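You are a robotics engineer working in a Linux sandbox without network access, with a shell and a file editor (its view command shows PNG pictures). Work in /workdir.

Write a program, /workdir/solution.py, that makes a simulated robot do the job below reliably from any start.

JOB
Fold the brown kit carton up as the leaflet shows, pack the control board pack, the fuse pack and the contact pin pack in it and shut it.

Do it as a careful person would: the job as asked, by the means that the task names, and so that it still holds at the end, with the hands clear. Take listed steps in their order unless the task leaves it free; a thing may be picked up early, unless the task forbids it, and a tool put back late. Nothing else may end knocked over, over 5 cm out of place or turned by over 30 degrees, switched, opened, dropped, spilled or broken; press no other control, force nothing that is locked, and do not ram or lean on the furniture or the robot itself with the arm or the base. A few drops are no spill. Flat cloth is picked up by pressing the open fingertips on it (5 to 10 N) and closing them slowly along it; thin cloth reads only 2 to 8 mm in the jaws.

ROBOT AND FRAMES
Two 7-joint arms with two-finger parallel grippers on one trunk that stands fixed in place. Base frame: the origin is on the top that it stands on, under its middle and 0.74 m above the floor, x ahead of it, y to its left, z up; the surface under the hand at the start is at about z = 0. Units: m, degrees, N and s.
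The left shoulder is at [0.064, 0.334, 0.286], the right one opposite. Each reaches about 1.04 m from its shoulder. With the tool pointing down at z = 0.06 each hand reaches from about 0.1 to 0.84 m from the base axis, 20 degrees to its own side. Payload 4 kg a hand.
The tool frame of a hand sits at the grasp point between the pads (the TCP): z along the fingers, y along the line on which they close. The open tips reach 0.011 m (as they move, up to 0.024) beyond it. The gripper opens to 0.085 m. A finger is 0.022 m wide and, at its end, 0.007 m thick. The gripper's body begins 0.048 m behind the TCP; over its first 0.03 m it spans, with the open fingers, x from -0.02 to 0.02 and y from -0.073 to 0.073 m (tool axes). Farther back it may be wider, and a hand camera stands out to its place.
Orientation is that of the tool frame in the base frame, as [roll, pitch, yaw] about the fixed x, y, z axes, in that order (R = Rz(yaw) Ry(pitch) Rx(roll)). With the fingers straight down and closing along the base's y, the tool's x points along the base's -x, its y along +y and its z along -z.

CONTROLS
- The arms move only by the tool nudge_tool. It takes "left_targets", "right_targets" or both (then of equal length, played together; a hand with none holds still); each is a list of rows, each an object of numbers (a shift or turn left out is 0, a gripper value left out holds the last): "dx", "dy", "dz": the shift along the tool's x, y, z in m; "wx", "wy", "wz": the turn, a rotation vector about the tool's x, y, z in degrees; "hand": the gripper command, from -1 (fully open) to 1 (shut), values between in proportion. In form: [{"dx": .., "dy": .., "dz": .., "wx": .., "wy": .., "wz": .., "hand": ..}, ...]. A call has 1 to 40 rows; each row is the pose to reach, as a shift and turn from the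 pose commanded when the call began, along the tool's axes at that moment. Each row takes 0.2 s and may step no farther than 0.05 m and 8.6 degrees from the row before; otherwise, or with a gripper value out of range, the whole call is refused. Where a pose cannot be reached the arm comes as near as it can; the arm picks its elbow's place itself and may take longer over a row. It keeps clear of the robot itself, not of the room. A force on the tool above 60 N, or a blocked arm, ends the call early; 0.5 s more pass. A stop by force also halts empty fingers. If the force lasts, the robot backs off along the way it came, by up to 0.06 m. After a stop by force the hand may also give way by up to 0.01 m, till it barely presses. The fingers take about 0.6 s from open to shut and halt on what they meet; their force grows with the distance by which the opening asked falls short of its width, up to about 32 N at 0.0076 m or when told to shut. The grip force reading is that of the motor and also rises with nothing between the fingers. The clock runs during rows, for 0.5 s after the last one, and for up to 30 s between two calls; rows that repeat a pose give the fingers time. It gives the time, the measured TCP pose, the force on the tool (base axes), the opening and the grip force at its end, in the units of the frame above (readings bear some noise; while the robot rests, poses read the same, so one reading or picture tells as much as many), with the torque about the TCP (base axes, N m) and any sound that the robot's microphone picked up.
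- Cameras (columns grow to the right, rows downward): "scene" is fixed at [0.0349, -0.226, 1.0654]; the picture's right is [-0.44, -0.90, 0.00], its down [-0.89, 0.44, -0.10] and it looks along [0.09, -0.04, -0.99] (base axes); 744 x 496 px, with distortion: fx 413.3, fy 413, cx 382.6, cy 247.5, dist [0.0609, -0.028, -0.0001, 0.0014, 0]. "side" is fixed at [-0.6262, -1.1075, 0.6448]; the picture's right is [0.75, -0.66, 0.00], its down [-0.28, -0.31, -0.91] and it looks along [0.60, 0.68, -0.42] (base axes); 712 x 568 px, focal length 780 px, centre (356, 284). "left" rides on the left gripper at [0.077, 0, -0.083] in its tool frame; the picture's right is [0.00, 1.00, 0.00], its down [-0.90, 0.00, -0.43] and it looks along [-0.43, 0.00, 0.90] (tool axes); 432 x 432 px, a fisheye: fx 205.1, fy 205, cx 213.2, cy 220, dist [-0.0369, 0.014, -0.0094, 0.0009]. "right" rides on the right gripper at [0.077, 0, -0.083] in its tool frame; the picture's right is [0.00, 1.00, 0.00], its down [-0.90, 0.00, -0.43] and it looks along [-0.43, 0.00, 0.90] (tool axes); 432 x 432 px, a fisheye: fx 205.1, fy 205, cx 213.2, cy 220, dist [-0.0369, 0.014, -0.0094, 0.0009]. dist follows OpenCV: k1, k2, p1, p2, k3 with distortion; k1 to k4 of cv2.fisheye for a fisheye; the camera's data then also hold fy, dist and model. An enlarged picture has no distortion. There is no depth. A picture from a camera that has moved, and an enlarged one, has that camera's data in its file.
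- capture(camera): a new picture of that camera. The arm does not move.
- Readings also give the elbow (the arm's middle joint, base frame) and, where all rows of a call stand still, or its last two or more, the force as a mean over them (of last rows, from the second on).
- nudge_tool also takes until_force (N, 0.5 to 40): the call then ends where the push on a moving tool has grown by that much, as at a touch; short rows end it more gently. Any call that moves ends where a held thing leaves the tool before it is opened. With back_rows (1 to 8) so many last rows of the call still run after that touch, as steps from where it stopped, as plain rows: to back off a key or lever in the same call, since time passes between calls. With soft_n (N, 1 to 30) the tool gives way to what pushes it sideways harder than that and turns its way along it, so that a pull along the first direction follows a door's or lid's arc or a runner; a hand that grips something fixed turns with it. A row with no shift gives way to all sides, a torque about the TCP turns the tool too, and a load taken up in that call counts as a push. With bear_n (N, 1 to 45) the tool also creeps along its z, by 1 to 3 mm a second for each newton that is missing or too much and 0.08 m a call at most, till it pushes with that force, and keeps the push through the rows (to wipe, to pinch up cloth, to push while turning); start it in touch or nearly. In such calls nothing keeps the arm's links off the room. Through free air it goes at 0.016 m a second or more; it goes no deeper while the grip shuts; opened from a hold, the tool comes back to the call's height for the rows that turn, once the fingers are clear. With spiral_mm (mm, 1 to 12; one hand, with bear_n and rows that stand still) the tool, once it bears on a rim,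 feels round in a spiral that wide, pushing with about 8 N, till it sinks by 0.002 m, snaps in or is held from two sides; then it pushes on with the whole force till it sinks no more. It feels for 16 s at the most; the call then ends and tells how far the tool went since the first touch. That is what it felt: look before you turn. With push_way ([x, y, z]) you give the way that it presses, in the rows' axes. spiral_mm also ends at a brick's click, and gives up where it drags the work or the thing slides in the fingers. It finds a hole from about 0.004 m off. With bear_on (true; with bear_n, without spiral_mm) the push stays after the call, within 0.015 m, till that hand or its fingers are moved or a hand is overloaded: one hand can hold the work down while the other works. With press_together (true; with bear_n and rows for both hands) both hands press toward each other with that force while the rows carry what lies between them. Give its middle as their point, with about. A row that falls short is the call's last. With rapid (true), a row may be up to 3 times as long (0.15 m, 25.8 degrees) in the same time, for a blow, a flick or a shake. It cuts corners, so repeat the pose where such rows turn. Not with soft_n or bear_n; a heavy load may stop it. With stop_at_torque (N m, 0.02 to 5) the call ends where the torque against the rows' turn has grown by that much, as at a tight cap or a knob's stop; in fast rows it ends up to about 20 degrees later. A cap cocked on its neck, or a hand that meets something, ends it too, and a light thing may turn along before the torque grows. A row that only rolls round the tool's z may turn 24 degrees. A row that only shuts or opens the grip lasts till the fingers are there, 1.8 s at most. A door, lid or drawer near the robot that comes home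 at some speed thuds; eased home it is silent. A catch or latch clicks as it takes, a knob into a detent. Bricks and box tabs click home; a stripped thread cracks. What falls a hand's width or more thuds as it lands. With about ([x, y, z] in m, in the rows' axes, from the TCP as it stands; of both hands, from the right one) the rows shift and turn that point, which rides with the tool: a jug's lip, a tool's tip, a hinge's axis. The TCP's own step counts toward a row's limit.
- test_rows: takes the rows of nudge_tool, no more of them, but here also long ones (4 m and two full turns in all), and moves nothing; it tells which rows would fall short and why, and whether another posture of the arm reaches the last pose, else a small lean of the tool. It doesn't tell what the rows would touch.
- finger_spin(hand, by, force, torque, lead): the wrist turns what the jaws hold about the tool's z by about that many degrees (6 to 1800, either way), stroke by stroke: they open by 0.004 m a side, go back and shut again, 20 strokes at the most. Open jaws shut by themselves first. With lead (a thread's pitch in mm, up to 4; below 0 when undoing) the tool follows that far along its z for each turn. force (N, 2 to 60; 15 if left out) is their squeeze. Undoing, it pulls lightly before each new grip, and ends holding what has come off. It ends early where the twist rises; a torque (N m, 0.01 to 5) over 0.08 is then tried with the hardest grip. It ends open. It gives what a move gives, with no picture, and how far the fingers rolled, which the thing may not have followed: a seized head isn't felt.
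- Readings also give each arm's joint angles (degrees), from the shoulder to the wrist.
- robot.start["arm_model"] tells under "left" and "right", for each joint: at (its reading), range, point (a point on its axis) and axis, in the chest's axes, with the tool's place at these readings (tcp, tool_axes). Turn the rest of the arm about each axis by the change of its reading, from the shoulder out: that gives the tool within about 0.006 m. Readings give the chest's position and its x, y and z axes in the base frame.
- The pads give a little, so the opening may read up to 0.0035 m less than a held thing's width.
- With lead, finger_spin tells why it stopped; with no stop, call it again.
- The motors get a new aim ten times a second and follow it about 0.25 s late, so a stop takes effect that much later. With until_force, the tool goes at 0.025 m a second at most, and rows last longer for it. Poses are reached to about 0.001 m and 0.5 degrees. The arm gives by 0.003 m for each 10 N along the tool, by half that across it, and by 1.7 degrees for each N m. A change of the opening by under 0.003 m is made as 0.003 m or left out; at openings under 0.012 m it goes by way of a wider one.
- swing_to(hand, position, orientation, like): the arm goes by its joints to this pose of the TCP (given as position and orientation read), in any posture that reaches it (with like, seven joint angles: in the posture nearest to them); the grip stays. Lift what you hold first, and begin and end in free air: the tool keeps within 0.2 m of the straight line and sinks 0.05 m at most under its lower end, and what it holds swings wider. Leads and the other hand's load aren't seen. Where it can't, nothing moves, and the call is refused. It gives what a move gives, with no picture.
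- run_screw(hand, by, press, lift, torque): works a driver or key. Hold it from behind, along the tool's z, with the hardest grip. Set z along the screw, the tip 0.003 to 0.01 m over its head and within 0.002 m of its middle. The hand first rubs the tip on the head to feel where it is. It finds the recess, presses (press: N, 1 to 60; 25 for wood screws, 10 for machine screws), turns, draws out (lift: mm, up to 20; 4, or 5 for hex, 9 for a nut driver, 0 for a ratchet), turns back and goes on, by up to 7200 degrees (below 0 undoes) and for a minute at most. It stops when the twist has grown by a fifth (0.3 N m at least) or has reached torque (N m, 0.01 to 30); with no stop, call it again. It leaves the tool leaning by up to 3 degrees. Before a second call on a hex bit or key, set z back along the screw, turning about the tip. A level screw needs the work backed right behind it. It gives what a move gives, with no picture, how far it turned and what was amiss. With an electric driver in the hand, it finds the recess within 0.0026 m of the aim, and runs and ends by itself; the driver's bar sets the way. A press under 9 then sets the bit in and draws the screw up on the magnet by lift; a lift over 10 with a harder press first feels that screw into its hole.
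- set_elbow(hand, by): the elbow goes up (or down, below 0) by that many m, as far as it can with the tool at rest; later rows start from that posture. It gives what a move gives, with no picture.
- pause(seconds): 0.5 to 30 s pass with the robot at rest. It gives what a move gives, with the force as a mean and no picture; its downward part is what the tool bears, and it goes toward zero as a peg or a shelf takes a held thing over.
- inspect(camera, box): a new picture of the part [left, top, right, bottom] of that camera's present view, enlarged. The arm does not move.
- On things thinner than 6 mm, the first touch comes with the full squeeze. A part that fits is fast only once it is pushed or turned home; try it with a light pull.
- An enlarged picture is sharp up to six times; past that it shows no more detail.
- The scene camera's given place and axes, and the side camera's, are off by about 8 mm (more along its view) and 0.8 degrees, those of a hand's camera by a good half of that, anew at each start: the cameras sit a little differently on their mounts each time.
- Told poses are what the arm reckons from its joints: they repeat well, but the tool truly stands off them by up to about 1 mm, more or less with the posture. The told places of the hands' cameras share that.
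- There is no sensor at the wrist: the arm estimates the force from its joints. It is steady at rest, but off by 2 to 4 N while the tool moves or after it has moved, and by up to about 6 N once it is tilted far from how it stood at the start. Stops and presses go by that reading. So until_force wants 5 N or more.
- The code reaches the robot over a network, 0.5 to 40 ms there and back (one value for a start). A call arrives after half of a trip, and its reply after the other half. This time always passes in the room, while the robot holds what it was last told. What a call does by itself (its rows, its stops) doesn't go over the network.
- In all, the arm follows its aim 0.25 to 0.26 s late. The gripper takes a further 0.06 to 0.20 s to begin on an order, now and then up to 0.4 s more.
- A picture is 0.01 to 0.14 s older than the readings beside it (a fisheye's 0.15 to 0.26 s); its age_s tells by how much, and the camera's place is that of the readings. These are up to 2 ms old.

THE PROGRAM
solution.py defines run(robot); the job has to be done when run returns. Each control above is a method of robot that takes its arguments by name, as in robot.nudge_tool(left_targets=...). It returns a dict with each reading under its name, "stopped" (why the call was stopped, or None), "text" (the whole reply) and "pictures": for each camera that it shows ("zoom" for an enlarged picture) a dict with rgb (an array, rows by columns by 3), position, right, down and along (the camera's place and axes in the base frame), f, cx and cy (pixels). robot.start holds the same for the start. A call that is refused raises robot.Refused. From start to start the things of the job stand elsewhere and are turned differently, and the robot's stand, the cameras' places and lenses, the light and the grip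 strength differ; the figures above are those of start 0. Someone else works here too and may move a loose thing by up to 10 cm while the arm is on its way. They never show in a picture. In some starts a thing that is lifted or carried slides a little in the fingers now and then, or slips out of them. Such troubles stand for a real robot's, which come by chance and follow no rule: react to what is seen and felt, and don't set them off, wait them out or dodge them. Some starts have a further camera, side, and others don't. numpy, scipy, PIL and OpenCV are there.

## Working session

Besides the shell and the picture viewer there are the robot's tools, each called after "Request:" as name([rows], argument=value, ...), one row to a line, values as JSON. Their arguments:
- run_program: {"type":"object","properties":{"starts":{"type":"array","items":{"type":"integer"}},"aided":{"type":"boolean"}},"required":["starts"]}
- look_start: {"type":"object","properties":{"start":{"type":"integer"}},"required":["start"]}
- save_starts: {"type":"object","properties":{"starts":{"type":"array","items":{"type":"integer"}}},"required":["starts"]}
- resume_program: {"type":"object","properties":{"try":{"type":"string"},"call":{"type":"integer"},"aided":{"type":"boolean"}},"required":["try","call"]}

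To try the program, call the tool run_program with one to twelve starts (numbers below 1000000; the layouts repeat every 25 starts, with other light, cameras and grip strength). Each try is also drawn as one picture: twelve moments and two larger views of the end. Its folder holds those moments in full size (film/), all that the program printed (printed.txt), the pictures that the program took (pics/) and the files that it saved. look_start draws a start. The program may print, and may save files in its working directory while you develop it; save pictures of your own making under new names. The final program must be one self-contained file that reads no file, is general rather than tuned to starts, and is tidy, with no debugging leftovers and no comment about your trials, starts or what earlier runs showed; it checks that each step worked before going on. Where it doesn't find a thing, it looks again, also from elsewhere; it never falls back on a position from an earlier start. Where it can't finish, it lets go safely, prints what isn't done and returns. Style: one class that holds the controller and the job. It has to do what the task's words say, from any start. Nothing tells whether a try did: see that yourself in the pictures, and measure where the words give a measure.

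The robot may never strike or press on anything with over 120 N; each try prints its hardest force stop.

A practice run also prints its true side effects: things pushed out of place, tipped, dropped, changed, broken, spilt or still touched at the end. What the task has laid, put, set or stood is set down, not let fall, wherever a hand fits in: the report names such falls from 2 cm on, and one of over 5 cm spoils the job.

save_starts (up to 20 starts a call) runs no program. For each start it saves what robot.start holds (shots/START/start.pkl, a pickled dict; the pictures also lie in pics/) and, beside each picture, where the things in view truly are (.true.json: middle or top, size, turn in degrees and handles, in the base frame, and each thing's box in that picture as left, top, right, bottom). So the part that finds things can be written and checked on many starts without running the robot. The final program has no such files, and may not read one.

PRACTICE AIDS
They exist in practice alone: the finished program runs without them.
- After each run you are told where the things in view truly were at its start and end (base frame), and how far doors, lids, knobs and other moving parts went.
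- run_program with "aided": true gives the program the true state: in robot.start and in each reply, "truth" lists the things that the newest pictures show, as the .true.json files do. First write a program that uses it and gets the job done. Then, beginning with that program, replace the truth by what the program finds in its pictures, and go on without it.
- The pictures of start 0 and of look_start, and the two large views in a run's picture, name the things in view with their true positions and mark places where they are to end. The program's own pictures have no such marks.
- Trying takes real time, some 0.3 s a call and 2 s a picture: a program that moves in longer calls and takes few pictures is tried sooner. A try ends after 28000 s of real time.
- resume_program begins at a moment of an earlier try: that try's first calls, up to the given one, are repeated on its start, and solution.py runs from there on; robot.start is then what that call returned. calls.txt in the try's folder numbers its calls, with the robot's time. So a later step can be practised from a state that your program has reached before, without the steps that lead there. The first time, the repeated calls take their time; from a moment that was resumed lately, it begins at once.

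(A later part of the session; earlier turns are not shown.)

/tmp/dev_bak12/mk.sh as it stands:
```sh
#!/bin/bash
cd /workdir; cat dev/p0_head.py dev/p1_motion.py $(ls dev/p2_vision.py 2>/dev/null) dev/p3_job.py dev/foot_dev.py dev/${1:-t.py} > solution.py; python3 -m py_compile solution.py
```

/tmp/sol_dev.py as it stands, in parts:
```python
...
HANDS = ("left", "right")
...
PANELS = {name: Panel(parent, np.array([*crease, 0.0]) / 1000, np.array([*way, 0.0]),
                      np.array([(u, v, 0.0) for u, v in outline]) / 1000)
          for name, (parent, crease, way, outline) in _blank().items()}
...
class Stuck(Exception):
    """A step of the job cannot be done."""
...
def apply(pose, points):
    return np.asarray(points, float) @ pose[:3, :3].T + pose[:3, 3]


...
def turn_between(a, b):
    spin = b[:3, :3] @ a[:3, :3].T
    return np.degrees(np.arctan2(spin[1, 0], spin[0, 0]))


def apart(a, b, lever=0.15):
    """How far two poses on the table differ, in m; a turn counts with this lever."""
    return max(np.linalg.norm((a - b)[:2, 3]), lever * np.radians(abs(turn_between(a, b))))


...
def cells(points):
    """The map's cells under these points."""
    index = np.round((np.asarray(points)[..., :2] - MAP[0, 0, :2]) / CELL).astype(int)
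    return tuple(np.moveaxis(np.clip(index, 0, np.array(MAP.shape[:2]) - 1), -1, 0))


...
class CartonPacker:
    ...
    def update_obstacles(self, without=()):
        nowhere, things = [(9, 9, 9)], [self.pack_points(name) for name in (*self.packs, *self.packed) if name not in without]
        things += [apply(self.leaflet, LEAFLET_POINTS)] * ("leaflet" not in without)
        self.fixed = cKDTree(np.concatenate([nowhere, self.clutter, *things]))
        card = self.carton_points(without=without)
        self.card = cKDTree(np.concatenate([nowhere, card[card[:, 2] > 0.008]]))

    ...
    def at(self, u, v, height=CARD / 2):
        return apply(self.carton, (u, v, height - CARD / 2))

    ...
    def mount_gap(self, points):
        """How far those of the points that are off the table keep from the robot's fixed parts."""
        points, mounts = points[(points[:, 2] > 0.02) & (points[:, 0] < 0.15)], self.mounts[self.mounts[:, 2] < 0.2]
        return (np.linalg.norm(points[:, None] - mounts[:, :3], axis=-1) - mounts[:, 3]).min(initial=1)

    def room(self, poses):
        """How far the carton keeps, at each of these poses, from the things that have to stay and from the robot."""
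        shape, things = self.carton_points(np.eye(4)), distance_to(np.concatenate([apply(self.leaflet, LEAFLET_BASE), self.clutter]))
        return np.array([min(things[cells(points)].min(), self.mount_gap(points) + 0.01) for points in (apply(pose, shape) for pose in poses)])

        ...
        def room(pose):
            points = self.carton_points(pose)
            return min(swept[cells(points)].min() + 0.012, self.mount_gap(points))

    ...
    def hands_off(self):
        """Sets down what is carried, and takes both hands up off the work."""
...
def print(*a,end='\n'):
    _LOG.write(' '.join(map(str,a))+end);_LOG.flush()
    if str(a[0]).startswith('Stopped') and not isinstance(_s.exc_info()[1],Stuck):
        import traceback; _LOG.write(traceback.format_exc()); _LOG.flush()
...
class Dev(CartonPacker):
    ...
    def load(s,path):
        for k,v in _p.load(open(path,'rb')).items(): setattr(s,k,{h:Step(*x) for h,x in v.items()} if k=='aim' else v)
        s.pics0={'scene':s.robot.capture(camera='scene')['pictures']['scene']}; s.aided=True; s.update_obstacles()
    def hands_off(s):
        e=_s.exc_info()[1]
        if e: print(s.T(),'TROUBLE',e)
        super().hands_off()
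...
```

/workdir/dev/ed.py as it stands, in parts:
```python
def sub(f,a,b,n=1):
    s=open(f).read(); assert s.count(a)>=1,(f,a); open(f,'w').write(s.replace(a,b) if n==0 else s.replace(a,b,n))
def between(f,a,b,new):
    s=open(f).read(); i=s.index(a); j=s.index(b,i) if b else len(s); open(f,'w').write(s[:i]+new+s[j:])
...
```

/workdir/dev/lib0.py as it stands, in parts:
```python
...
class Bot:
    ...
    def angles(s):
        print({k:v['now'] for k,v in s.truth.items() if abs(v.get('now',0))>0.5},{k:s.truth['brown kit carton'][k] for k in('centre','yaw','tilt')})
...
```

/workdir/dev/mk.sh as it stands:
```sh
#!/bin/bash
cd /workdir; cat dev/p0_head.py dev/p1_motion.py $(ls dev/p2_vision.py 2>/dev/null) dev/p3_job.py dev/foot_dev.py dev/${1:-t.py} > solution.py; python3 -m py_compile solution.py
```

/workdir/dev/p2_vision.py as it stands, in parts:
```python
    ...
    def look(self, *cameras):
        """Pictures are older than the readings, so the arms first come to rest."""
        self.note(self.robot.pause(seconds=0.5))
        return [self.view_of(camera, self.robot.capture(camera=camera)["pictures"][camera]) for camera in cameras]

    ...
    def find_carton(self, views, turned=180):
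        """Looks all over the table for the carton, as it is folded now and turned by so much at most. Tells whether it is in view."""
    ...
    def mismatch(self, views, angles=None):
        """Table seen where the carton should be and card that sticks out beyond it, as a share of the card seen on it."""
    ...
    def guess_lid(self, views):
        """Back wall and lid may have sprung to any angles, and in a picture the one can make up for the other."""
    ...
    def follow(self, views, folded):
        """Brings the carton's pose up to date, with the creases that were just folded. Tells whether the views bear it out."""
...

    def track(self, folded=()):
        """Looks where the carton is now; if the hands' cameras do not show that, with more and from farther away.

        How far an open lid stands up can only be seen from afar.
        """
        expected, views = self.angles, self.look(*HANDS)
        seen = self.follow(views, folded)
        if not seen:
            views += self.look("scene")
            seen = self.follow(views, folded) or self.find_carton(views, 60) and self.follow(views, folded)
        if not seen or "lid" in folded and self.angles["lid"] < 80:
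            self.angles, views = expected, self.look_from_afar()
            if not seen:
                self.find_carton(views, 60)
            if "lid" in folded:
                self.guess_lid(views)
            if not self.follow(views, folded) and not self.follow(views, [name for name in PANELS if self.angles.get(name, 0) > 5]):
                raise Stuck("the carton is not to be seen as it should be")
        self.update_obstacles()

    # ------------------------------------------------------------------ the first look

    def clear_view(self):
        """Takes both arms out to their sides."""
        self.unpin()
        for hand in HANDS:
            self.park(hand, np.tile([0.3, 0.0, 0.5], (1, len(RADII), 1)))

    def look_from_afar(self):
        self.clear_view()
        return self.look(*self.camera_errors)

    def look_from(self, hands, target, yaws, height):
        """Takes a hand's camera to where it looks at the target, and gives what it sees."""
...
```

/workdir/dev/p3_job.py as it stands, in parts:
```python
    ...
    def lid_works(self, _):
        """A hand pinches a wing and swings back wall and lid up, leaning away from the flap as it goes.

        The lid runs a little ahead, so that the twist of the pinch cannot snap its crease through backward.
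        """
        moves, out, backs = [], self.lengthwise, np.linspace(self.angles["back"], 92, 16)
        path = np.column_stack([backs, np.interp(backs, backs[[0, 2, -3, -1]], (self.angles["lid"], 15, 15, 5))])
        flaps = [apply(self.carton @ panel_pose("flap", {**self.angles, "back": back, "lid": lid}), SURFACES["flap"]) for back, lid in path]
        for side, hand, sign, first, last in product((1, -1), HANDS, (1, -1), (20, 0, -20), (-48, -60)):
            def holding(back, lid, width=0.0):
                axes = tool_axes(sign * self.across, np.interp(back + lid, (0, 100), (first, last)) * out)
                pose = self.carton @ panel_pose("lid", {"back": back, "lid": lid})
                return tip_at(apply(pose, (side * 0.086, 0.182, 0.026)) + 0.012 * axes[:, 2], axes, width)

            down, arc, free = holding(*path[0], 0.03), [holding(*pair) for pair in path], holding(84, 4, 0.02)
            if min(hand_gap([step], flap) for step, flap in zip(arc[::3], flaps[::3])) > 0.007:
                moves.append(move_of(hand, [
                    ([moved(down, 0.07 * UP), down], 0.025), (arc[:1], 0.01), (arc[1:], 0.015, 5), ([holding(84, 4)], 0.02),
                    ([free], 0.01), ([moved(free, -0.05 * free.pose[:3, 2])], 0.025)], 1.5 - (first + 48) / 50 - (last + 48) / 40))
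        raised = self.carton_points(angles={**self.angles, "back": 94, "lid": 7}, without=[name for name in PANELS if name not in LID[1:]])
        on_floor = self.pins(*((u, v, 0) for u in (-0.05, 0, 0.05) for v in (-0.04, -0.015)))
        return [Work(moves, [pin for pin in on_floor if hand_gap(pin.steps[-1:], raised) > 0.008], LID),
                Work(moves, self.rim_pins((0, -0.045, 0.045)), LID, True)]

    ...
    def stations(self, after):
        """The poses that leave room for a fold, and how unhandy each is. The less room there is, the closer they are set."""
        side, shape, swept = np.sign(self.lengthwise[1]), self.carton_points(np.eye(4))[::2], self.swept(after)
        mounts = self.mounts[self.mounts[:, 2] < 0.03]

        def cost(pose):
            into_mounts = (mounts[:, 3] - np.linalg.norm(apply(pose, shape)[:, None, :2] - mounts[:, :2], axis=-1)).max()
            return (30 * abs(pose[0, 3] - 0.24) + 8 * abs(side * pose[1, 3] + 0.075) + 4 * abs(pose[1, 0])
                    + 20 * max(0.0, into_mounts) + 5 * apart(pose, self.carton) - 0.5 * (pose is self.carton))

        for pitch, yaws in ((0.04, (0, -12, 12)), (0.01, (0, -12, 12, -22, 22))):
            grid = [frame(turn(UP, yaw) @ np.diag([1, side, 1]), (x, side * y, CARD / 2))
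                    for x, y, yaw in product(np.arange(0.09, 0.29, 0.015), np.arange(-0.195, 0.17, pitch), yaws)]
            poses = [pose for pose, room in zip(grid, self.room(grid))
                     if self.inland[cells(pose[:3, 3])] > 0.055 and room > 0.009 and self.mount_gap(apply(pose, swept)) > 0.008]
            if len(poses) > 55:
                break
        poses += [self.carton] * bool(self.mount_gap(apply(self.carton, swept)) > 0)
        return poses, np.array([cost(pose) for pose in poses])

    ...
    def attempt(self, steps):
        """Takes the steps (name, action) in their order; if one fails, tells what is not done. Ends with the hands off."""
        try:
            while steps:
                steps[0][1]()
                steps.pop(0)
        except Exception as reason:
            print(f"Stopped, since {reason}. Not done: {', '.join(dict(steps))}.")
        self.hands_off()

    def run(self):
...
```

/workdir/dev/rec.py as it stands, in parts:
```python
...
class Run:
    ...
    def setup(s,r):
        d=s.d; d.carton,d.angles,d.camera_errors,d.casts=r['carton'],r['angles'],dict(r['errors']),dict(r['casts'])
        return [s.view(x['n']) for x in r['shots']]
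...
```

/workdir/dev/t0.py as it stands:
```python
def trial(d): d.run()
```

View /workdir/dev/s1.png

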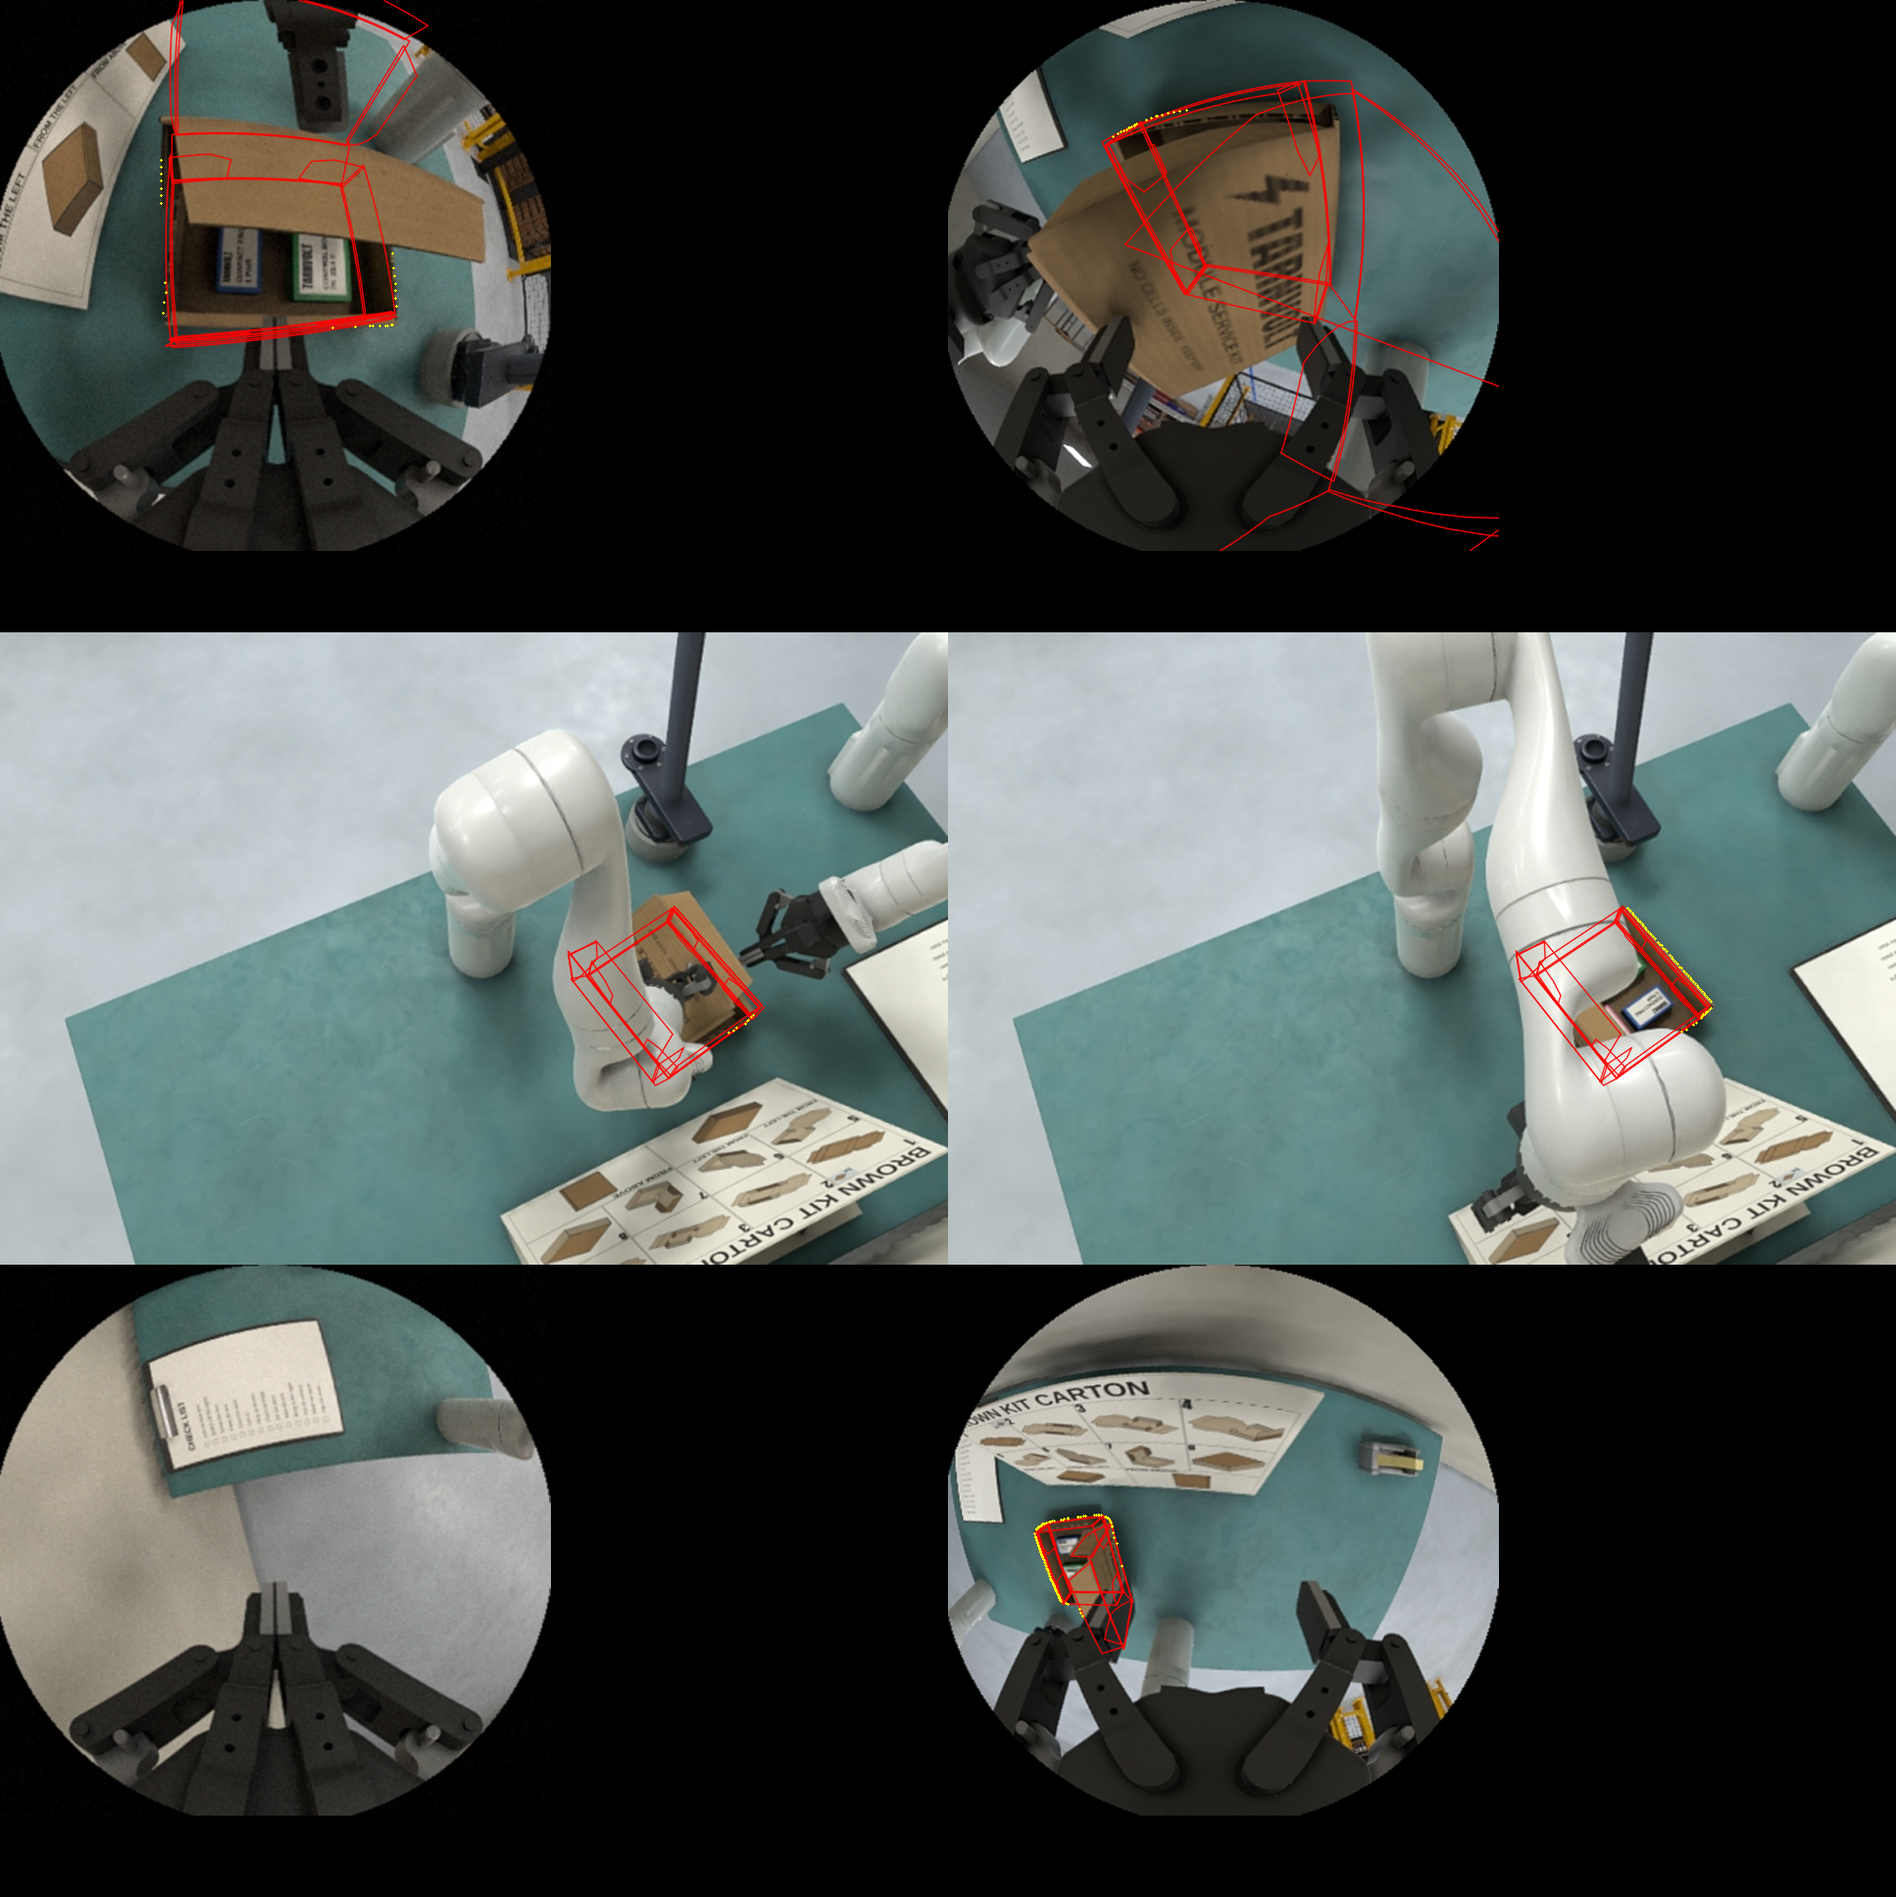

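```bash
cd /workdir/dev; grep -n "def mismatch" -B2 -A22 p2_vision.py;  grep -n "def align" -A22 p2_vision.py; grep -n "def fit" -A45 p2_vision.py; sed -n 718,858p p3_job.py
```

```text
199-        return covered, outlines
200-
201:    def mismatch(self, views, angles=None):
202-        """Table seen where the carton should be and card that sticks out beyond it, as a share of the card seen on it."""
203-        right = wrong = 0.0
204-        for view in views:
205-            covered = self.cover(view, self.carton, angles or self.angles)[0]
206-            count, patches = cv2.connectedComponents((view.kinds == BROWN).astype(np.uint8))
207-            on_carton = np.bincount(patches[covered > 0], minlength=count)
208-            on_carton[0] = 0
209-            beside = cv2.dilate(covered, None, iterations=25) > cv2.dilate(covered, None, iterations=2)
210-            table = cv2.erode(covered & (view.kinds == TABLE), None)
211-            weight = 1 / (covered.sum() + 3000)
212-            right += weight * on_carton.sum()
213-            wrong += weight * (table.sum() + (on_carton[patches[beside]] > 20).sum())
214-        return (wrong + 0.001) / (right + 0.001)
215-
216-    def edges(self, view, pose, angles, reach):
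217-        """Pairs points of the carton's silhouette with the nearest change from card to background within `reach` m.
218-
219-        For each: its panel's number, its place in the blank, the way outward in the picture and the pixel of the change.
220-        """
221-        covered, outlines = self.cover(view, pose, angles)
222-        runs = np.concatenate([np.roll(both[0], -1, axis=0) - np.roll(both[0], 1, axis=0) for both in outlines])
223-        straight = np.concatenate([np.linalg.norm(np.diff(unit(np.diff([np.roll(outline, k, axis=0) for k in (-1, 0, 1)], axis=0)), axis=0)[0],
293:    def align(self, views, pose, angles):
294-        """Fits the carton's pose to the views, from this guess and with these angles. Gives the mismatch, the pose and the angles."""
295-        self.carton = pose
296-        for _ in range(4):
297-            last, self.angles = self.carton, angles
298-            self.fit(views, (0.02, 0.012), {})
299-            if apart(self.carton, last) < 0.003:
300-                break
301-        self.angles = angles
302-        return self.mismatch(views), self.carton, angles
303-
304-    def guess_lid(self, views):
305-        """Back wall and lid may have sprung to any angles, and in a picture the one can make up for the other."""
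306-        before = self.carton
307-        mismatch, pose, angles = self.align(views, before, self.angles)
308-        sprung = [{**angles, "back": back, "lid": lid, "flap": 55} for back, lid in product(range(-1, 90, 8), range(-28, 80, 8))]
309-        guesses = [(0.6 * mismatch, pose, angles)]
310-        for start in (before, pose):
311-            self.carton = start
312-            guesses.append(self.align(views, start, min(sprung, key=partial(self.mismatch, views))))
313-        _, self.carton, self.angles = min(guesses, key=lambda guess: guess[0])
314-
315-    def follow(self, views, folded):
253:    def fit(self, views, reaches, doubts, calibrate=False):
254-        """Adjusts the carton's pose and angles, and if asked the cameras' errors, to the edges in these views.
255-
256-        `doubts` tells by how many degrees an angle may be off. Gives how many edge points agree.
257-        """
258-        cameras = list(self.camera_errors) if calibrate else []
259-        spread = np.r_[0.02, 0.02, 6, [doubts.get(name, 2.5 if abs(self.angles.get(name, 0)) > 5 else 0.5) for name in PANELS],
260-                       [0.005, 0.005, 0.007, 0.011, 0.011, 0.011] * len(cameras)]
261-
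262-        def unpack(values):
263-            values = values * spread
264-            angles = {name: self.angles.get(name, 0) + change for name, change in zip(PANELS, values[3:])}
265-            errors = {camera: self.camera_errors[camera] + change for camera, change in zip(cameras, values[3 + len(PANELS):].reshape(-1, 6))}
266-            return shifted(self.carton, *values[:3]), angles, errors
267-
268-        def misses(values):
269-            pose, angles, errors = unpack(values)
270-            poses = np.array([pose @ panel_pose(name, angles) for name in PANELS])
271-            return np.concatenate([((self.pixels(view, np.einsum("nij,nj->ni", poses[panel, :3, :3], place) + poses[panel, :3, 3],
272-                                                 errors.get(view.camera)) - pixel) * normal).sum(1)
273-                                   for view, (panel, place, normal, pixel) in zip(views, pairs)])
274-
275-        values, told = np.zeros(len(spread)), dict(self.camera_errors)
276-        for reach in reaches:
277-            pose, angles, errors = unpack(values)
278-            self.camera_errors = {**told, **errors}
279-            pairs = [self.edges(view, pose, angles, reach) for view in views]
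280-            self.camera_errors = told
281-            miss = misses(values)
282-            effect = np.column_stack([(misses(values + 0.01 * step) - miss) / 0.01 for step in np.eye(len(values))])
283-            change = np.zeros(len(values))
284-            for _ in range(8):
285-                weight = 0.25 / (1 + ((miss + effect @ change) / max(0.7, 200 * reach)) ** 2)
286-                change = -np.linalg.solve(effect.T @ (weight[:, None] * effect) + np.eye(len(values)), effect.T @ (weight * miss) + values)
287-            values = values + change
288-        agreeing = int((np.abs(misses(values)) < 1.5).sum())
289-        self.carton, self.angles, errors = unpack(values)
290-        self.camera_errors = {**told, **errors}
291-        return agreeing
292-
293-    def align(self, views, pose, angles):
294-        """Fits the carton's pose to the views, from this guess and with these angles. Gives the mismatch, the pose and the angles."""
295-        self.carton = pose
296-        for _ in range(4):
297-            last, self.angles = self.carton, angles
298-            self.fit(views, (0.02, 0.012), {})
    def pick(self, name, take):
        """Takes a pack up. Tells whether it lay where it had been seen and is in the fingers."""
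        grip, seen = take.move.tag
        hand, width = grip[0], PACKS[name].size[grip[1]]
        self.unpin()
        self.make_way(take)
        self.take_up(take)
        if not self.find_pack(name, self.look(hand)) or apart(self.packs[name], seen, 0.05) > 0.012:
            return False
        above, _, down = self.take_moves(name, [grip])[0].steps
        self.play({hand: [above, moved(down, 0.028 * UP)]}, 0.03)
        seen = self.packs[name]
        stayed = not self.find_pack(name, self.look(hand)) or apart(self.packs[name], seen, 0.03) < 0.009
        if stayed and self.play({hand: [down]}, 0.008, until_force=12):
            self.grip(hand, width - 0.009)
            if abs(self.measured(hand).width - width + 0.001) < 0.004:
                self.carrying = hand
                del self.packs[name]
                self.update_obstacles()
            else:
                self.grip(hand, down.width)
        self.play({hand: [Step(above.pose, self.aim[hand].width)]}, 0.02)
        return self.holds()

    def holds(self):
        """Tells whether a pack is still in the fingers."""
        if self.carrying and self.measured(self.carrying).width < self.aim[self.carrying].width + 0.003:
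            self.carrying = None
        return bool(self.carrying)

    def hover(self, put):
        """Carries the pack to above its place. Tells whether it is still held."""
        self.make_way(put)
        self.take_up(put._replace(move=put.move._replace(steps=[self.aim[put.move.hand]])))
        return self.holds()

    def set_down(self, hand, down, leeway=0.06):
        """Lowers the pack till it stands and lets it go, unless it meets something more than `leeway` too early."""
        shut = self.aim[hand].width
        self.play({hand: [Step(moved(down, 0.06 * UP).pose, shut)]}, 0.02)
        self.play({hand: [Step(moved(down, -0.002 * UP).pose, shut)]}, 0.005, until_force=10)
        if (self.measured(hand).pose - down.pose)[2, 3] < leeway:
            self.carrying = None
            self.grip(hand, down.width)
        self.rise(hand, 0.11)

    def bare_places(self, name, swept, for_good):
        """Poses (pose, cost) for a pack on bare table off the swept points, in batches, the best first.

        If it is to stay there, they lie outside the area in which the carton is moved and worked on.
        """
        across, along = MAP[..., 0], MAP[..., 1] * np.sign(self.lengthwise[1])
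        unused = ~((across > 0.03) & (across < 0.43) & (along > -0.38) & (along < 0.32) & for_good)
        unused[cells(np.concatenate([swept, *(self.pack_points(other) for other in self.packs if other != name)]))] = False
        room = np.minimum(np.minimum(self.open, self.inland) + 0.015, distance_in(unused))[::6, ::6]
        spots = MAP[::6, ::6][room > 0.065]
        to_arm = np.min([np.linalg.norm(spots[:, :2] - arm["points"][0, :2], axis=1) for arm in self.arms.values()], axis=0)
        costs = (2 * np.linalg.norm(spots - self.packs[name][:3, 3], axis=1) + 40 * np.clip(0.09 - room[room > 0.065], 0, None)
                 + 30 * np.clip(0.26 - to_arm, 0, None) + 20 * np.clip(np.abs(spots[:, 0] - 0.22) - 0.13, 0, None))
        costs += 20 * np.clip(0.4 - np.abs(spots[:, 1]), 0, None) + 1.2 * (spots @ self.lengthwise > 0) if for_good else 4 * np.abs(spots[:, 1])
        return ([(on_table(*spots[k, :2], yaw), costs[k]) for k in batch for yaw in (0, 90)]
                for batch in np.array_split(np.argsort(costs), 1 + len(costs) // 12))

    def set_aside(self, name, swept, next_grips=()):
        """Carries a pack to a bare place off the swept points: for good, or to where one of the next grips can take it over."""
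        def ways_to(poses):
            if next_grips:
                self.update_obstacles(without=(name,))
                takes = self.lone_plans(self.grasp_moves(name, poses, next_grips, 0.03), 0.004)
                poses = list({id(plan.move.tag[1]): (plan.move.tag[1], plan.cost) for plan in takes[::-1]}.values())
            return poses and self.carry_plans(name, poses, [axis for axis in (0, 1) if PACKS[name].size[axis] < WIDE - 0.015])

        for _ in range(4):
            plans = next(filter(None, map(ways_to, self.bare_places(name, swept, not next_grips))), None)
            if not plans:
                raise Stuck(f"no hand can set the {name} aside")
            take, put = plans
            if self.pick(name, take) and self.hover(put):
                self.set_down(put.move.hand, put.move.steps[-1])
                self.packs[name] = put.move.tag[1]
                if self.find_pack(name, self.look(put.move.hand)):
                    return self.update_obstacles()
            self.seek_pack(name)
        raise Stuck(f"the {name} cannot be set aside")

    def place_of(self, name):
        pack = PACKS[name]
        length = self.across if pack.across else self.lengthwise
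        return frame(np.column_stack([length, np.cross(UP, length), UP]), self.at(*pack.place, CARD))

    def places_for(self, name):
        """A pack's place, and others close by that may leave the fingers more room; with what each costs."""
        return [(shifted(self.place_of(name), x, y, 0), 600 * abs(x + y)) for x, y in ((0, 0), (0.004, 0), (-0.004, 0), (0, 0.003), (0, -0.003))]

    def bring_in_reach(self, name, axes):
        """Moves a pack to where a hand that reaches its place can take it; or the carton, if no hand reaches that place."""
        self.update_obstacles(without=(name,))
        grips = list(dict.fromkeys(put.move.tag[0] for put in self.put_plans(name, self.places_for(name), grips_along(axes))))
        self.update_obstacles()
        if grips:
            self.set_aside(name, self.carton_points(), grips[:6])
        else:
            self.slide_to(self.station_for(self.folds()[-1]))

    def carry_in(self, name):
        """Carries a pack to its place in the carton. Tells whether it was set down and is seen there."""
        axes = [0 if PACKS[name].across else 1]
        plans = self.carry_plans(name, self.places_for(name), axes)
        if not plans:
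            if apart(self.packs[name], self.place_of(name), 0.03) > 0.012:
                self.bring_in_reach(name, axes)
            return False
        (take, put), hand, self.planned = plans, plans[0].move.hand, self.carton
        if not self.pick(name, take):
            return False
        while put and self.hover(put):
            self.track()
            if apart(self.carton, self.planned) < 0.015:
                self.set_down(hand, self.corrected(put.move.steps[-1]), 0.014)
                if not self.holds():
                    self.packs[name] = self.place_of(name)
                    return self.find_pack(name, self.look(hand))
                break
            put, self.planned = next(iter(self.put_plans(name, self.places_for(name), [take.move.tag[0]])), None), self.carton
        if self.holds() and self.hover(take):
            self.set_down(hand, take.move.steps[-1])
        return False

    def pack(self, name):
        """Packs a pack, and sets it right if it has landed too far from its place."""
        if name not in self.packs:
            self.seek_pack(name)
        for allowed in (0.006, 0.006, 0.008, 0.01, 0.012, 0.012, 0.012):
            if not self.carry_in(name):
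                self.seek_pack(name)
            if apart(self.packs[name], self.place_of(name), 0.03) < allowed:
                self.packed[name] = np.linalg.inv(self.carton) @ self.packs.pop(name)
                return self.update_obstacles()
        raise Stuck(f"the {name} does not get to its place")

    # ------------------------------------------------------------------ the job
```

```bash
cd /workdir/dev; export OMP_NUM_THREADS=1 OPENBLAS_NUM_THREADS=1; cat > /tmp/r3.py <<'EOF'
import sys; sys.path.insert(0,'/workdir/dev')
from rec import *
R=Run('086_start161'); r=R.records[-1]; V=R.setup(r)[3:]; d=R.d
d.load=None
for k,v in pickle.load(open('/workdir/runs/086_start161/map.pkl','rb')).items():
    if k not in('carton','camera_errors'): setattr(d,k,v)
pose=r['truth'][0]
def show(t): print(t,(d.carton-pose)[:2,3]*1000,'%.1f'%turn_between(pose,d.carton),round(d.angles['back']),round(d.angles['lid']),'mm %.3f'%d.mismatch(V),'t%.0f'%time.process_time())
for find in (0,1):
    d.carton,d.angles=r['carton'],r['angles']; show('start')
    if find: print(d.find_carton(V,60)); show('found')
    for _ in range(2):
        d.guess_lid(V); show('guess')
        print(d.follow(V,r['folded'])); show('follow')
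EOF
python3 /tmp/r3.py 2>&1 | cut -c1-420 | tail -30; grep -n "def look_from(" -A22 p2_vision.py; grep -n "def survey" -A40 p2_vision.py; grep -n "def seek_pack" -A22 p2_vision.py
```

```text
start [-6.2 -7. ] -6.4 45 -6 mm 1.037 t1
guess [0.08 4.67] 0.5 47 36 mm 0.002 t4
True
follow [1.45 3.02] 0.4 48 32 mm 0.002 t5
guess [0.45 3.4 ] 0.6 48 32 mm 0.002 t9
True
follow [1.48 3.13] 0.4 48 32 mm 0.002 t10
start [-6.2 -7. ] -6.4 45 -6 mm 1.037 t10
True
found [18.85 -8.63] -89.0 45 -6 mm 0.114 t11
guess [14.99  2.63] -89.7 45 -6 mm 0.119 t14
False
follow [14.99  2.63] -89.7 45 -6 mm 0.119 t15
guess [14.88  2.61] -89.6 45 -6 mm 0.118 t19
False
follow [14.88  2.61] -89.6 45 -6 mm 0.118 t20
363:    def look_from(self, hands, target, yaws, height):
364-        """Takes a hand's camera to where it looks at the target, and gives what it sees."""
365-        moves = []
366-        for hand, yaw, lean, x, y in product(hands, yaws, (0, 18, -18), (-0.06, 0, 0.06, 0.14), (-0.1, 0, 0.1)):
367-            closing = turn(UP, yaw)[:, 1]
368-            step = Step(frame(tool_axes(closing, lean * np.cross(closing, UP)), (target[0] + x, target[1] + y, height)), self.aim[hand].width)
369-            eye, way = apply(step.pose, (0.077, 0, -0.083)), step.pose[:3, :3] @ (-0.2, 0, 1)
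370-            moves.append(Move(hand, [step], (np.linalg.norm(eye - way * eye[2] / way[2] - target) / 0.1) ** 2, None))
371-        for plan in self.lone_plans(moves, -0.015)[:2]:
372-            self.make_way(plan)
373-            if self.travel(plan.move.hand, plan.joints[0]):
374-                return self.look(plan.move.hand)
375-        return []
376-
377-    def calibrate(self):
378-        """The flat blank, seen from all round, tells how each camera sits. Gives the views; none if the blank was moved."""
379-        scene = self.look("scene")
380-        if not self.find_carton(scene):
381-            return []
382-        by_scene, close = self.carton, []
383-        for hand in HANDS:
384-            for yaw, height in ((0, 0.13), (90, 0.2), (180, 0.13), (270, 0.2)):
385-                close += self.look_from([hand], self.at(0, 0.04), (yaw, yaw - 25, yaw + 25), height)
396:    def survey(self):
397-        views = [self.view_of("scene", self.robot.start["pictures"]["scene"])]
398-        self.find_carton(views)
399-        self.map_table(views)
400-        self.play({hand: [moved(self.aim[hand], 0.05 * UP)] for hand in HANDS})
401-        self.clear_view()
402-        views += self.look("scene")
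403-        self.find_carton(views[1:])
404-        self.map_table(views)
405-        for _ in range(3):
406-            more = self.calibrate()
407-            if more:
408-                if self.across[0] < 0:
409-                    self.carton = self.carton @ np.diag([-1, 1, 1, 1])
410-                for hand, y in zip(HANDS, (0.4, -0.5)):
411-                    more += self.look_from([hand], np.array([0.3, y, 0]), range(0, 360, 45), 0.36)
412-                for name in PACKS:
413-                    self.find_pack(name, views + more)
414-                return self.map_table(views + more)
415-        raise Stuck("the flat carton is not to be seen")
416-
131:    def seek_pack(self, name):
132-        """Looks for a pack from above, then with the arms out of the way, then from near by all over the table."""
133-        found = self.find_pack(name, self.look("scene")) or self.find_pack(name, self.look_from_afar())
134-        for y, x in product((0, 0.3, -0.3, 0.55, -0.55), (0.25, 0.0)):
135-            found = found or self.find_pack(name, self.look_from(HANDS, np.array([x, y, 0]), range(0, 360, 45), 0.25))
136-        if not found:
137-            raise Stuck(f"the {name} is not to be seen")
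138-        self.update_obstacles()
139-
140-    def find_leaflet(self, views, seeds, yaw):
141-        """The leaflet is white with brown drawings. Gives its pose, near one of the seeds and this yaw, and a score."""
142-        views = [view._replace(kinds=view.kinds * ~cv2.dilate(self.cover(view, self.carton, self.angles)[0], None, iterations=4).astype(bool))
143-                 for view in views]
144-
145-        def probes(margin):
146-            inner, outer = (LEAFLET + way * margin * np.sign(LEAFLET.mean(0) - LEAFLET) * (0.5, 1, 1) for way in (1, -1))
147-            outer[:2] = LEAFLET[:2] + margin * np.array([(-1, -1, 0), (-1, 1, 0)])
148-            return [(fill(LEAFLET, 0.05), {WHITE: 0.6, BROWN: 2, TABLE: -2}), (border(outer, 0.02), {TABLE: 2, WHITE: -1}),
149-                    (border(inner, 0.02), {WHITE: 1, BY_ARM: 0.5, BROWN: -1, TABLE: -2})]
150-
151-        pose, score = self.search(views, probes(0.012), seeds, yaw + np.arange(-40, 41, 10), 0.03)
152-        return self.search(views, probes(0.003), pose[None, :3, 3], turn_between(np.eye(4), pose) + np.array([-4, 0, 4]), 0.016)[0], score
153-
```

```bash
cd /workdir/dev; mkdir -p /tmp/dev_bak14 && cp p*_*.py /tmp/dev_bak14/; cat > /tmp/e.py <<'EOF'
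from ed import *
sub(J,'''        """A hand pinches a wing and swings back wall and lid up, leaning away from the flap as it goes.

        The lid runs a little ahead, so that the twist of the pinch cannot snap its crease through backward.
        """
        moves, out, backs = [], self.lengthwise, np.linspace(self.angles["back"], 92, 16)
        path = np.column_stack([backs, np.interp(backs, backs[[0, 2, -3, -1]], (self.angles["lid"], 15, 15, 5))])
''','''        """A hand pinches a wing and swings back wall and lid up in one piece, leaning away from the flap as it goes."""
        moves, out, path = [], self.lengthwise, np.linspace((self.angles["back"], self.angles["lid"]), (92, 5), 16)
''')
sub(J,'np.interp(back + lid, (0, 100), (first, last))','np.interp(back, (0, 95), (first, last))')
sub(J,'''            poses = [pose for pose, room in zip(grid, self.room(grid))
                     if self.inland[cells(pose[:3, 3])] > 0.055 and room > 0.009 and self.mount_gap(apply(pose, swept)) > 0.008]
''','''            poses = [pose for pose, room in zip(grid, self.room(grid)) if room > 0.009 and apart(pose, self.carton) > 0.012
                     and self.inland[cells(pose[:3, 3])] > 0.055 and self.mount_gap(apply(pose, swept)) > 0.008]
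''')
sub(J,'''        """Takes the steps (name, action) in their order; if one fails, tells what is not done. Ends with the hands off."""
        try:
            while steps:
                steps[0][1]()
                steps.pop(0)
        except Exception as reason:
            print(f"Stopped, since {reason}. Not done: {', '.join(dict(steps))}.")
        self.hands_off()
''','''        """Takes the steps (name, action) in their order, and ends with the hands off.

        A step that fails is begun anew with the arms out of the way. If that does not help, tells what is not done.
        """
        troubles = []
        while steps and len(troubles) < 3:
            try:
                if troubles:
                    self.hands_off()
                    self.clear_view()
                steps[0][1]()
                steps, troubles = steps[1:], []
            except Exception as reason:
                troubles.append(reason)
        if steps:
            print(f"Stopped, since {troubles[-1]}. Not done: {', '.join(dict(steps))}.")
        self.hands_off()
''')
between(V,'    def track(self, folded=()):','    # ------------------------------------------------------------------ the first look','''    def recognise(self, views, folded):
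        """Follows the carton from its last pose or else from anywhere, and then with any crease changed. Tells whether it is found."""
        before, creased = (self.carton, self.angles), [name for name in PANELS if name in folded or self.angles.get(name, 0) > 5]
        for anywhere, changed in ((False, folded), (True, folded), (True, creased), (False, creased)):
            if anywhere:
                self.find_carton(views, 60)
            if "lid" in changed or "back" in changed:
                self.guess_lid(views)
            if self.follow(views, changed):
                return True
            self.carton, self.angles = before
        return False

    def track(self, folded=()):
        """Looks where the carton is now; if the hands' cameras do not show that, with more, from afar and from elsewhere.

        How far an open lid stands up can only be seen from afar.
        """
        last, expected, views = self.carton, self.angles, self.look(*HANDS)
        seen = self.follow(views, folded)
        if not seen:
            views += self.look("scene")
            seen = self.follow(views, folded) or self.find_carton(views, 60) and self.follow(views, folded)
        if not seen or "lid" in folded and self.angles["lid"] < 80:
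            self.carton, self.angles = self.carton if seen else last, expected
            views = self.look_from_afar()
            if not self.recognise(views, folded):
                for hand in HANDS:
                    views += self.look_from([hand], self.at(0, 0.03), range(0, 360, 45), 0.3)
                if not self.recognise(views, folded):
                    raise Stuck("the carton is not to be seen as it should be")
        self.update_obstacles()

''')
EOF
cat ed.py; PYTHONPATH=. python3 /tmp/e.py; grep -n "def recognise" -B3 -A40 p2_vision.py; sed -n '/def follow/,/return False/p' p2_vision.py | head -3
```

```text
def sub(f,a,b,n=1):
    s=open(f).read(); assert s.count(a)>=1,(f,a); open(f,'w').write(s.replace(a,b) if n==0 else s.replace(a,b,n))
def between(f,a,b,new):
    s=open(f).read(); i=s.index(a); j=s.index(b,i) if b else len(s); open(f,'w').write(s[:i]+new+s[j:])
H,M,V,J,D=['/workdir/dev/'+f for f in('p0_head.py','p1_motion.py','p2_vision.py','p3_job.py','foot_dev.py')]
328-        self.carton, self.angles = before
329-        return False
330-
331:    def recognise(self, views, folded):
332-        """Follows the carton from its last pose or else from anywhere, and then with any crease changed. Tells whether it is found."""
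333-        before, creased = (self.carton, self.angles), [name for name in PANELS if name in folded or self.angles.get(name, 0) > 5]
334-        for anywhere, changed in ((False, folded), (True, folded), (True, creased), (False, creased)):
335-            if anywhere:
336-                self.find_carton(views, 60)
337-            if "lid" in changed or "back" in changed:
338-                self.guess_lid(views)
339-            if self.follow(views, changed):
340-                return True
341-            self.carton, self.angles = before
342-        return False
343-
344-    def track(self, folded=()):
345-        """Looks where the carton is now; if the hands' cameras do not show that, with more, from afar and from elsewhere.
346-
347-        How far an open lid stands up can only be seen from afar.
348-        """
349-        last, expected, views = self.carton, self.angles, self.look(*HANDS)
350-        seen = self.follow(views, folded)
351-        if not seen:
352-            views += self.look("scene")
353-            seen = self.follow(views, folded) or self.find_carton(views, 60) and self.follow(views, folded)
354-        if not seen or "lid" in folded and self.angles["lid"] < 80:
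355-            self.carton, self.angles = self.carton if seen else last, expected
356-            views = self.look_from_afar()
357-            if not self.recognise(views, folded):
358-                for hand in HANDS:
359-                    views += self.look_from([hand], self.at(0, 0.03), range(0, 360, 45), 0.3)
360-                if not self.recognise(views, folded):
361-                    raise Stuck("the carton is not to be seen as it should be")
362-        self.update_obstacles()
363-
364-    # ------------------------------------------------------------------ the first look
365-
366-    def clear_view(self):
367-        """Takes both arms out to their sides."""
368-        self.unpin()
369-        for hand in HANDS:
370-            self.park(hand, np.tile([0.3, 0.0, 0.5], (1, len(RADII), 1)))
371-
    def follow(self, views, folded):
        """Brings the carton's pose up to date, with the creases that were just folded. Tells whether the views bear it out."""
        before = (self.carton, self.angles)
```

```bash
cd /workdir/dev; export OMP_NUM_THREADS=1 OPENBLAS_NUM_THREADS=1; ./mk.sh t0.py; cp ../solution.py /tmp/sol_dev.py; cat > /tmp/r4.py <<'EOF'
import sys; sys.path.insert(0,'/workdir/dev')
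from rec import *
for name in sys.argv[1:]:
    R=Run(name); d=R.d
    for k,v in pickle.load(open('/workdir/runs/%s/map.pkl'%name,'rb')).items():
        if k not in('carton','camera_errors'): setattr(d,k,v)
    for r in R.records:
        if len(r['shots'])<5 or r['truth'][0] is None: continue
        V=R.setup(r); far=len(r['errors']); near=V[:-far]
        def look(*c):
            out=near[:len(c)]; del near[:len(c)]; return out or [V[-far]]
        d.look=look; d.look_from_afar=lambda:V[-far:]; d.look_from=lambda *a:print('more') or []
        pose,ang=r['truth']
        try: d.track(r['folded']); ok=''
        except Stuck: ok='FAIL'
        f=lambda c,a:'%s %.1f (%d,%d)'%(((c-pose)[:2,3]*1000).round(1),turn_between(pose,c),a['back'],a['lid'])
        print(name,r['n'],r['folded'][:2],'new',f(d.carton,d.angles),'old',f(*r['got']),'true',ang.get('back'),ang.get('lid'),ok,flush=True)
EOF
(timeout 230 python3 /tmp/r4.py 086_start161 086_start153 086_start164 086_start167 086_start169 086_start171 > /tmp/f1.txt 2>&1 &); timeout 230 python3 /tmp/r4.py 086_start172 086_start175 086_start185 086_start158 082_start119 082_start103 081_start108 > /tmp/f2.txt 2>&1; sleep 5; cat /tmp/f1.txt /tmp/f2.txt | cut -c1-200
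```

```text
086_start161 652 ['back', 'lid'] new [2.8 1.6] 0.3 (45,-9) old [2.3 1.1] 0.2 (43,-7) true 37.9 -0.5 
086_start161 689 [] new [ 1.1 -0.1] 0.2 (43,-7) old [ 1.1 -0.1] 0.2 (43,-7) true 37.9 None 
086_start161 717 [] new [2.3 0.5] 0.0 (43,-7) old [2.3 0.5] 0.0 (43,-7) true 37.9 -0.5 
086_start161 781 ['lid', 'back'] new [1.4 3. ] 0.4 (47,32) old [15.2  2.8] -89.5 (44,-6) true 47.7 32.7 
086_start153 497 ['far wing'] new [0.2 0.8] -0.4 (0,0) old [0.2 0.8] -0.4 (0,0) true -0.2 0.2 
086_start153 579 ['back', 'lid'] new [ 0.3 -0.9] 0.0 (0,39) old [ 0.3 -0.9] 0.0 (0,39) true -1.0 42.0 
086_start153 619 ['back', 'lid'] new [ 0.5 -1.4] 0.1 (1,39) old [ 0.5 -1.5] 0.1 (1,39) true -0.4 41.8 
086_start153 658 ['back', 'lid'] new [-1.5  3.7] -0.6 (24,48) old [ 0.5 -1.1] -0.2 (37,31) true 22.8 47.9 
086_start153 688 [] new [-0.7  1.1] -0.0 (37,31) old [-0.7  1.1] -0.0 (37,31) true 22.8 None 
086_start153 740 [] new [1.2 0.7] -0.1 (36,31) old [1.2 0.7] -0.1 (36,31) true 22.8 47.9 
086_start153 800 ['lid', 'back'] new [-0.  -0.5] 0.1 (26,49) old [-0.  -0.5] 0.1 (26,49) true 26.2 51.3 
086_start164 594 ['back', 'lid'] new [ 0.6 -4. ] 0.7 (40,-2) old [1.1 0.2] -0.1 (28,11) true 37.7 -0.5 
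086_start164 625 [] new [ 1.3 -1.3] -0.0 (30,12) old [ 1.3 -1.3] -0.0 (30,12) true 37.7 None 
086_start164 653 [] new [ 1.  -0.6] 0.1 (30,12) old [ 0.9 -0.6] 0.1 (30,11) true 37.7 -0.5 
086_start164 723 ['lid', 'back'] new [-1.2 -3. ] 0.5 (36,22) old [-1.2 -3. ] 0.5 (36,22) true 42.8 15.6 
086_start167 573 ['back', 'lid'] new [-1.8 -2.8] 0.4 (37,-3) old [ 0.4 -0.9] 0.4 (37,0) true 37.5 -0.5 
086_start167 604 [] new [ 0.7 -1.2] 0.0 (36,0) old [ 0.7 -1.2] 0.0 (36,0) true 37.5 None 
086_start167 658 [] new [ 1.4 -0.8] 0.1 (37,0) old [ 1.4 -0.8] 0.1 (37,0) true 37.5 -0.5 
086_start167 721 ['lid', 'back'] new [-0.8 -0.9] 0.3 (43,36) old [-0.8 -0.9] 0.3 (43,36) true 46.5 32.0 
086_start172 604 [] new [ 1.  -0.1] -0.5 (0,0) old [ 1.  -0.1] -0.5 (0,0) true 0.0 -0.0 
086_start172 680 ['far wing'] new [ 1.3 -1.4] -0.4 (0,0) old [ 1.3 -1.4] -0.4 (0,0) true -0.2 0.2 
086_start172 761 ['back', 'lid'] new [0.9 2.1] 0.1 (44,-9) old [0.3 0.8] -0.3 (39,-5) true 37.3 -0.5 
086_start172 797 [] new [ 0.1 -1.6] -0.3 (39,-4) old [ 0.1 -1.6] -0.3 (39,-4) true 37.3 None 
086_start172 856 [] new [1.3 0.3] 0.0 (40,-4) old [1.3 0.3] 0.0 (40,-4) true 37.3 -0.5 
086_start172 920 ['lid', 'back'] new [ 1.6 -1.1] -0.9 (51,25) old [ 1.6 -1.2] -0.9 (51,25) true 46.7 32.1 
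086_start175 779 ['back', 'lid'] new [0.6 1.3] 0.3 (37,-1) old [0.6 1.3] 0.3 (37,-1) true 37.3 -0.6 
086_start175 864 [] new [1.1 1.2] -0.7 (35,-1) old [1.1 1.2] -0.7 (35,-1) true 33.8 None 
086_start175 896 [] new [1.3 1.6] -0.5 (35,-1) old [1.3 1.6] -0.5 (35,-1) true 33.8 -1.4 
086_start175 964 ['lid', 'back'] new [0.1 0.6] -0.2 (43,33) old [0.1 0.6] -0.2 (43,33) true 81.7 49.2 
086_start185 754 ['back', 'lid'] new [-1.1 -1.8] 0.1 (27,11) old [-1.1 -1.8] 0.1 (27,11) true 37.5 -0.6 
086_start185 819 [] new [1.7 1.2] -0.2 (28,4) old [1.7 1.2] -0.2 (28,4) true 34.7 None 
086_start185 850 [] new [1.4 0.8] -0.3 (29,4) old [1.4 0.8] -0.3 (29,4) true 34.7 -1.4 
086_start185 910 ['lid', 'back'] new [-1.  -0.3] -0.0 (44,16) old [-1.  -0.3] -0.0 (44,16) true None 16.3 
086_start158 755 ['back', 'lid'] new [ 0.3 -0.9] -0.0 (24,15) old [ 0.3 -0.9] -0.0 (24,15) true 37.3 -0.6 
086_start158 793 ['back', 'lid'] new [-0.1  0.3] -0.0 (37,-1) old [ 0.4 -0.9] -0.2 (36,2) true 39.1 -0.5 
086_start158 868 [] new [ 0.5 -0.5] 0.2 (36,2) old [ 0.5 -0.5] 0.2 (36,2) true 39.1 None 
086_start158 896 [] new [1.1 0.6] -0.1 (36,2) old [1.1 0.6] -0.1 (36,2) true 39.0 -0.5 
082_start119 672 ['back', 'lid'] new [-0.6  4.5] 0.5 (37,-1) old [-0.6  5.5] 0.4 (35,0) true 37.3 -0.6 
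081_start108 771 ['back', 'lid'] new [ 2.8 -2.7] -0.9 (33,-7) old [ 1.4 -3.3] -0.5 (44,-24) true 36.6 -10.7 
```

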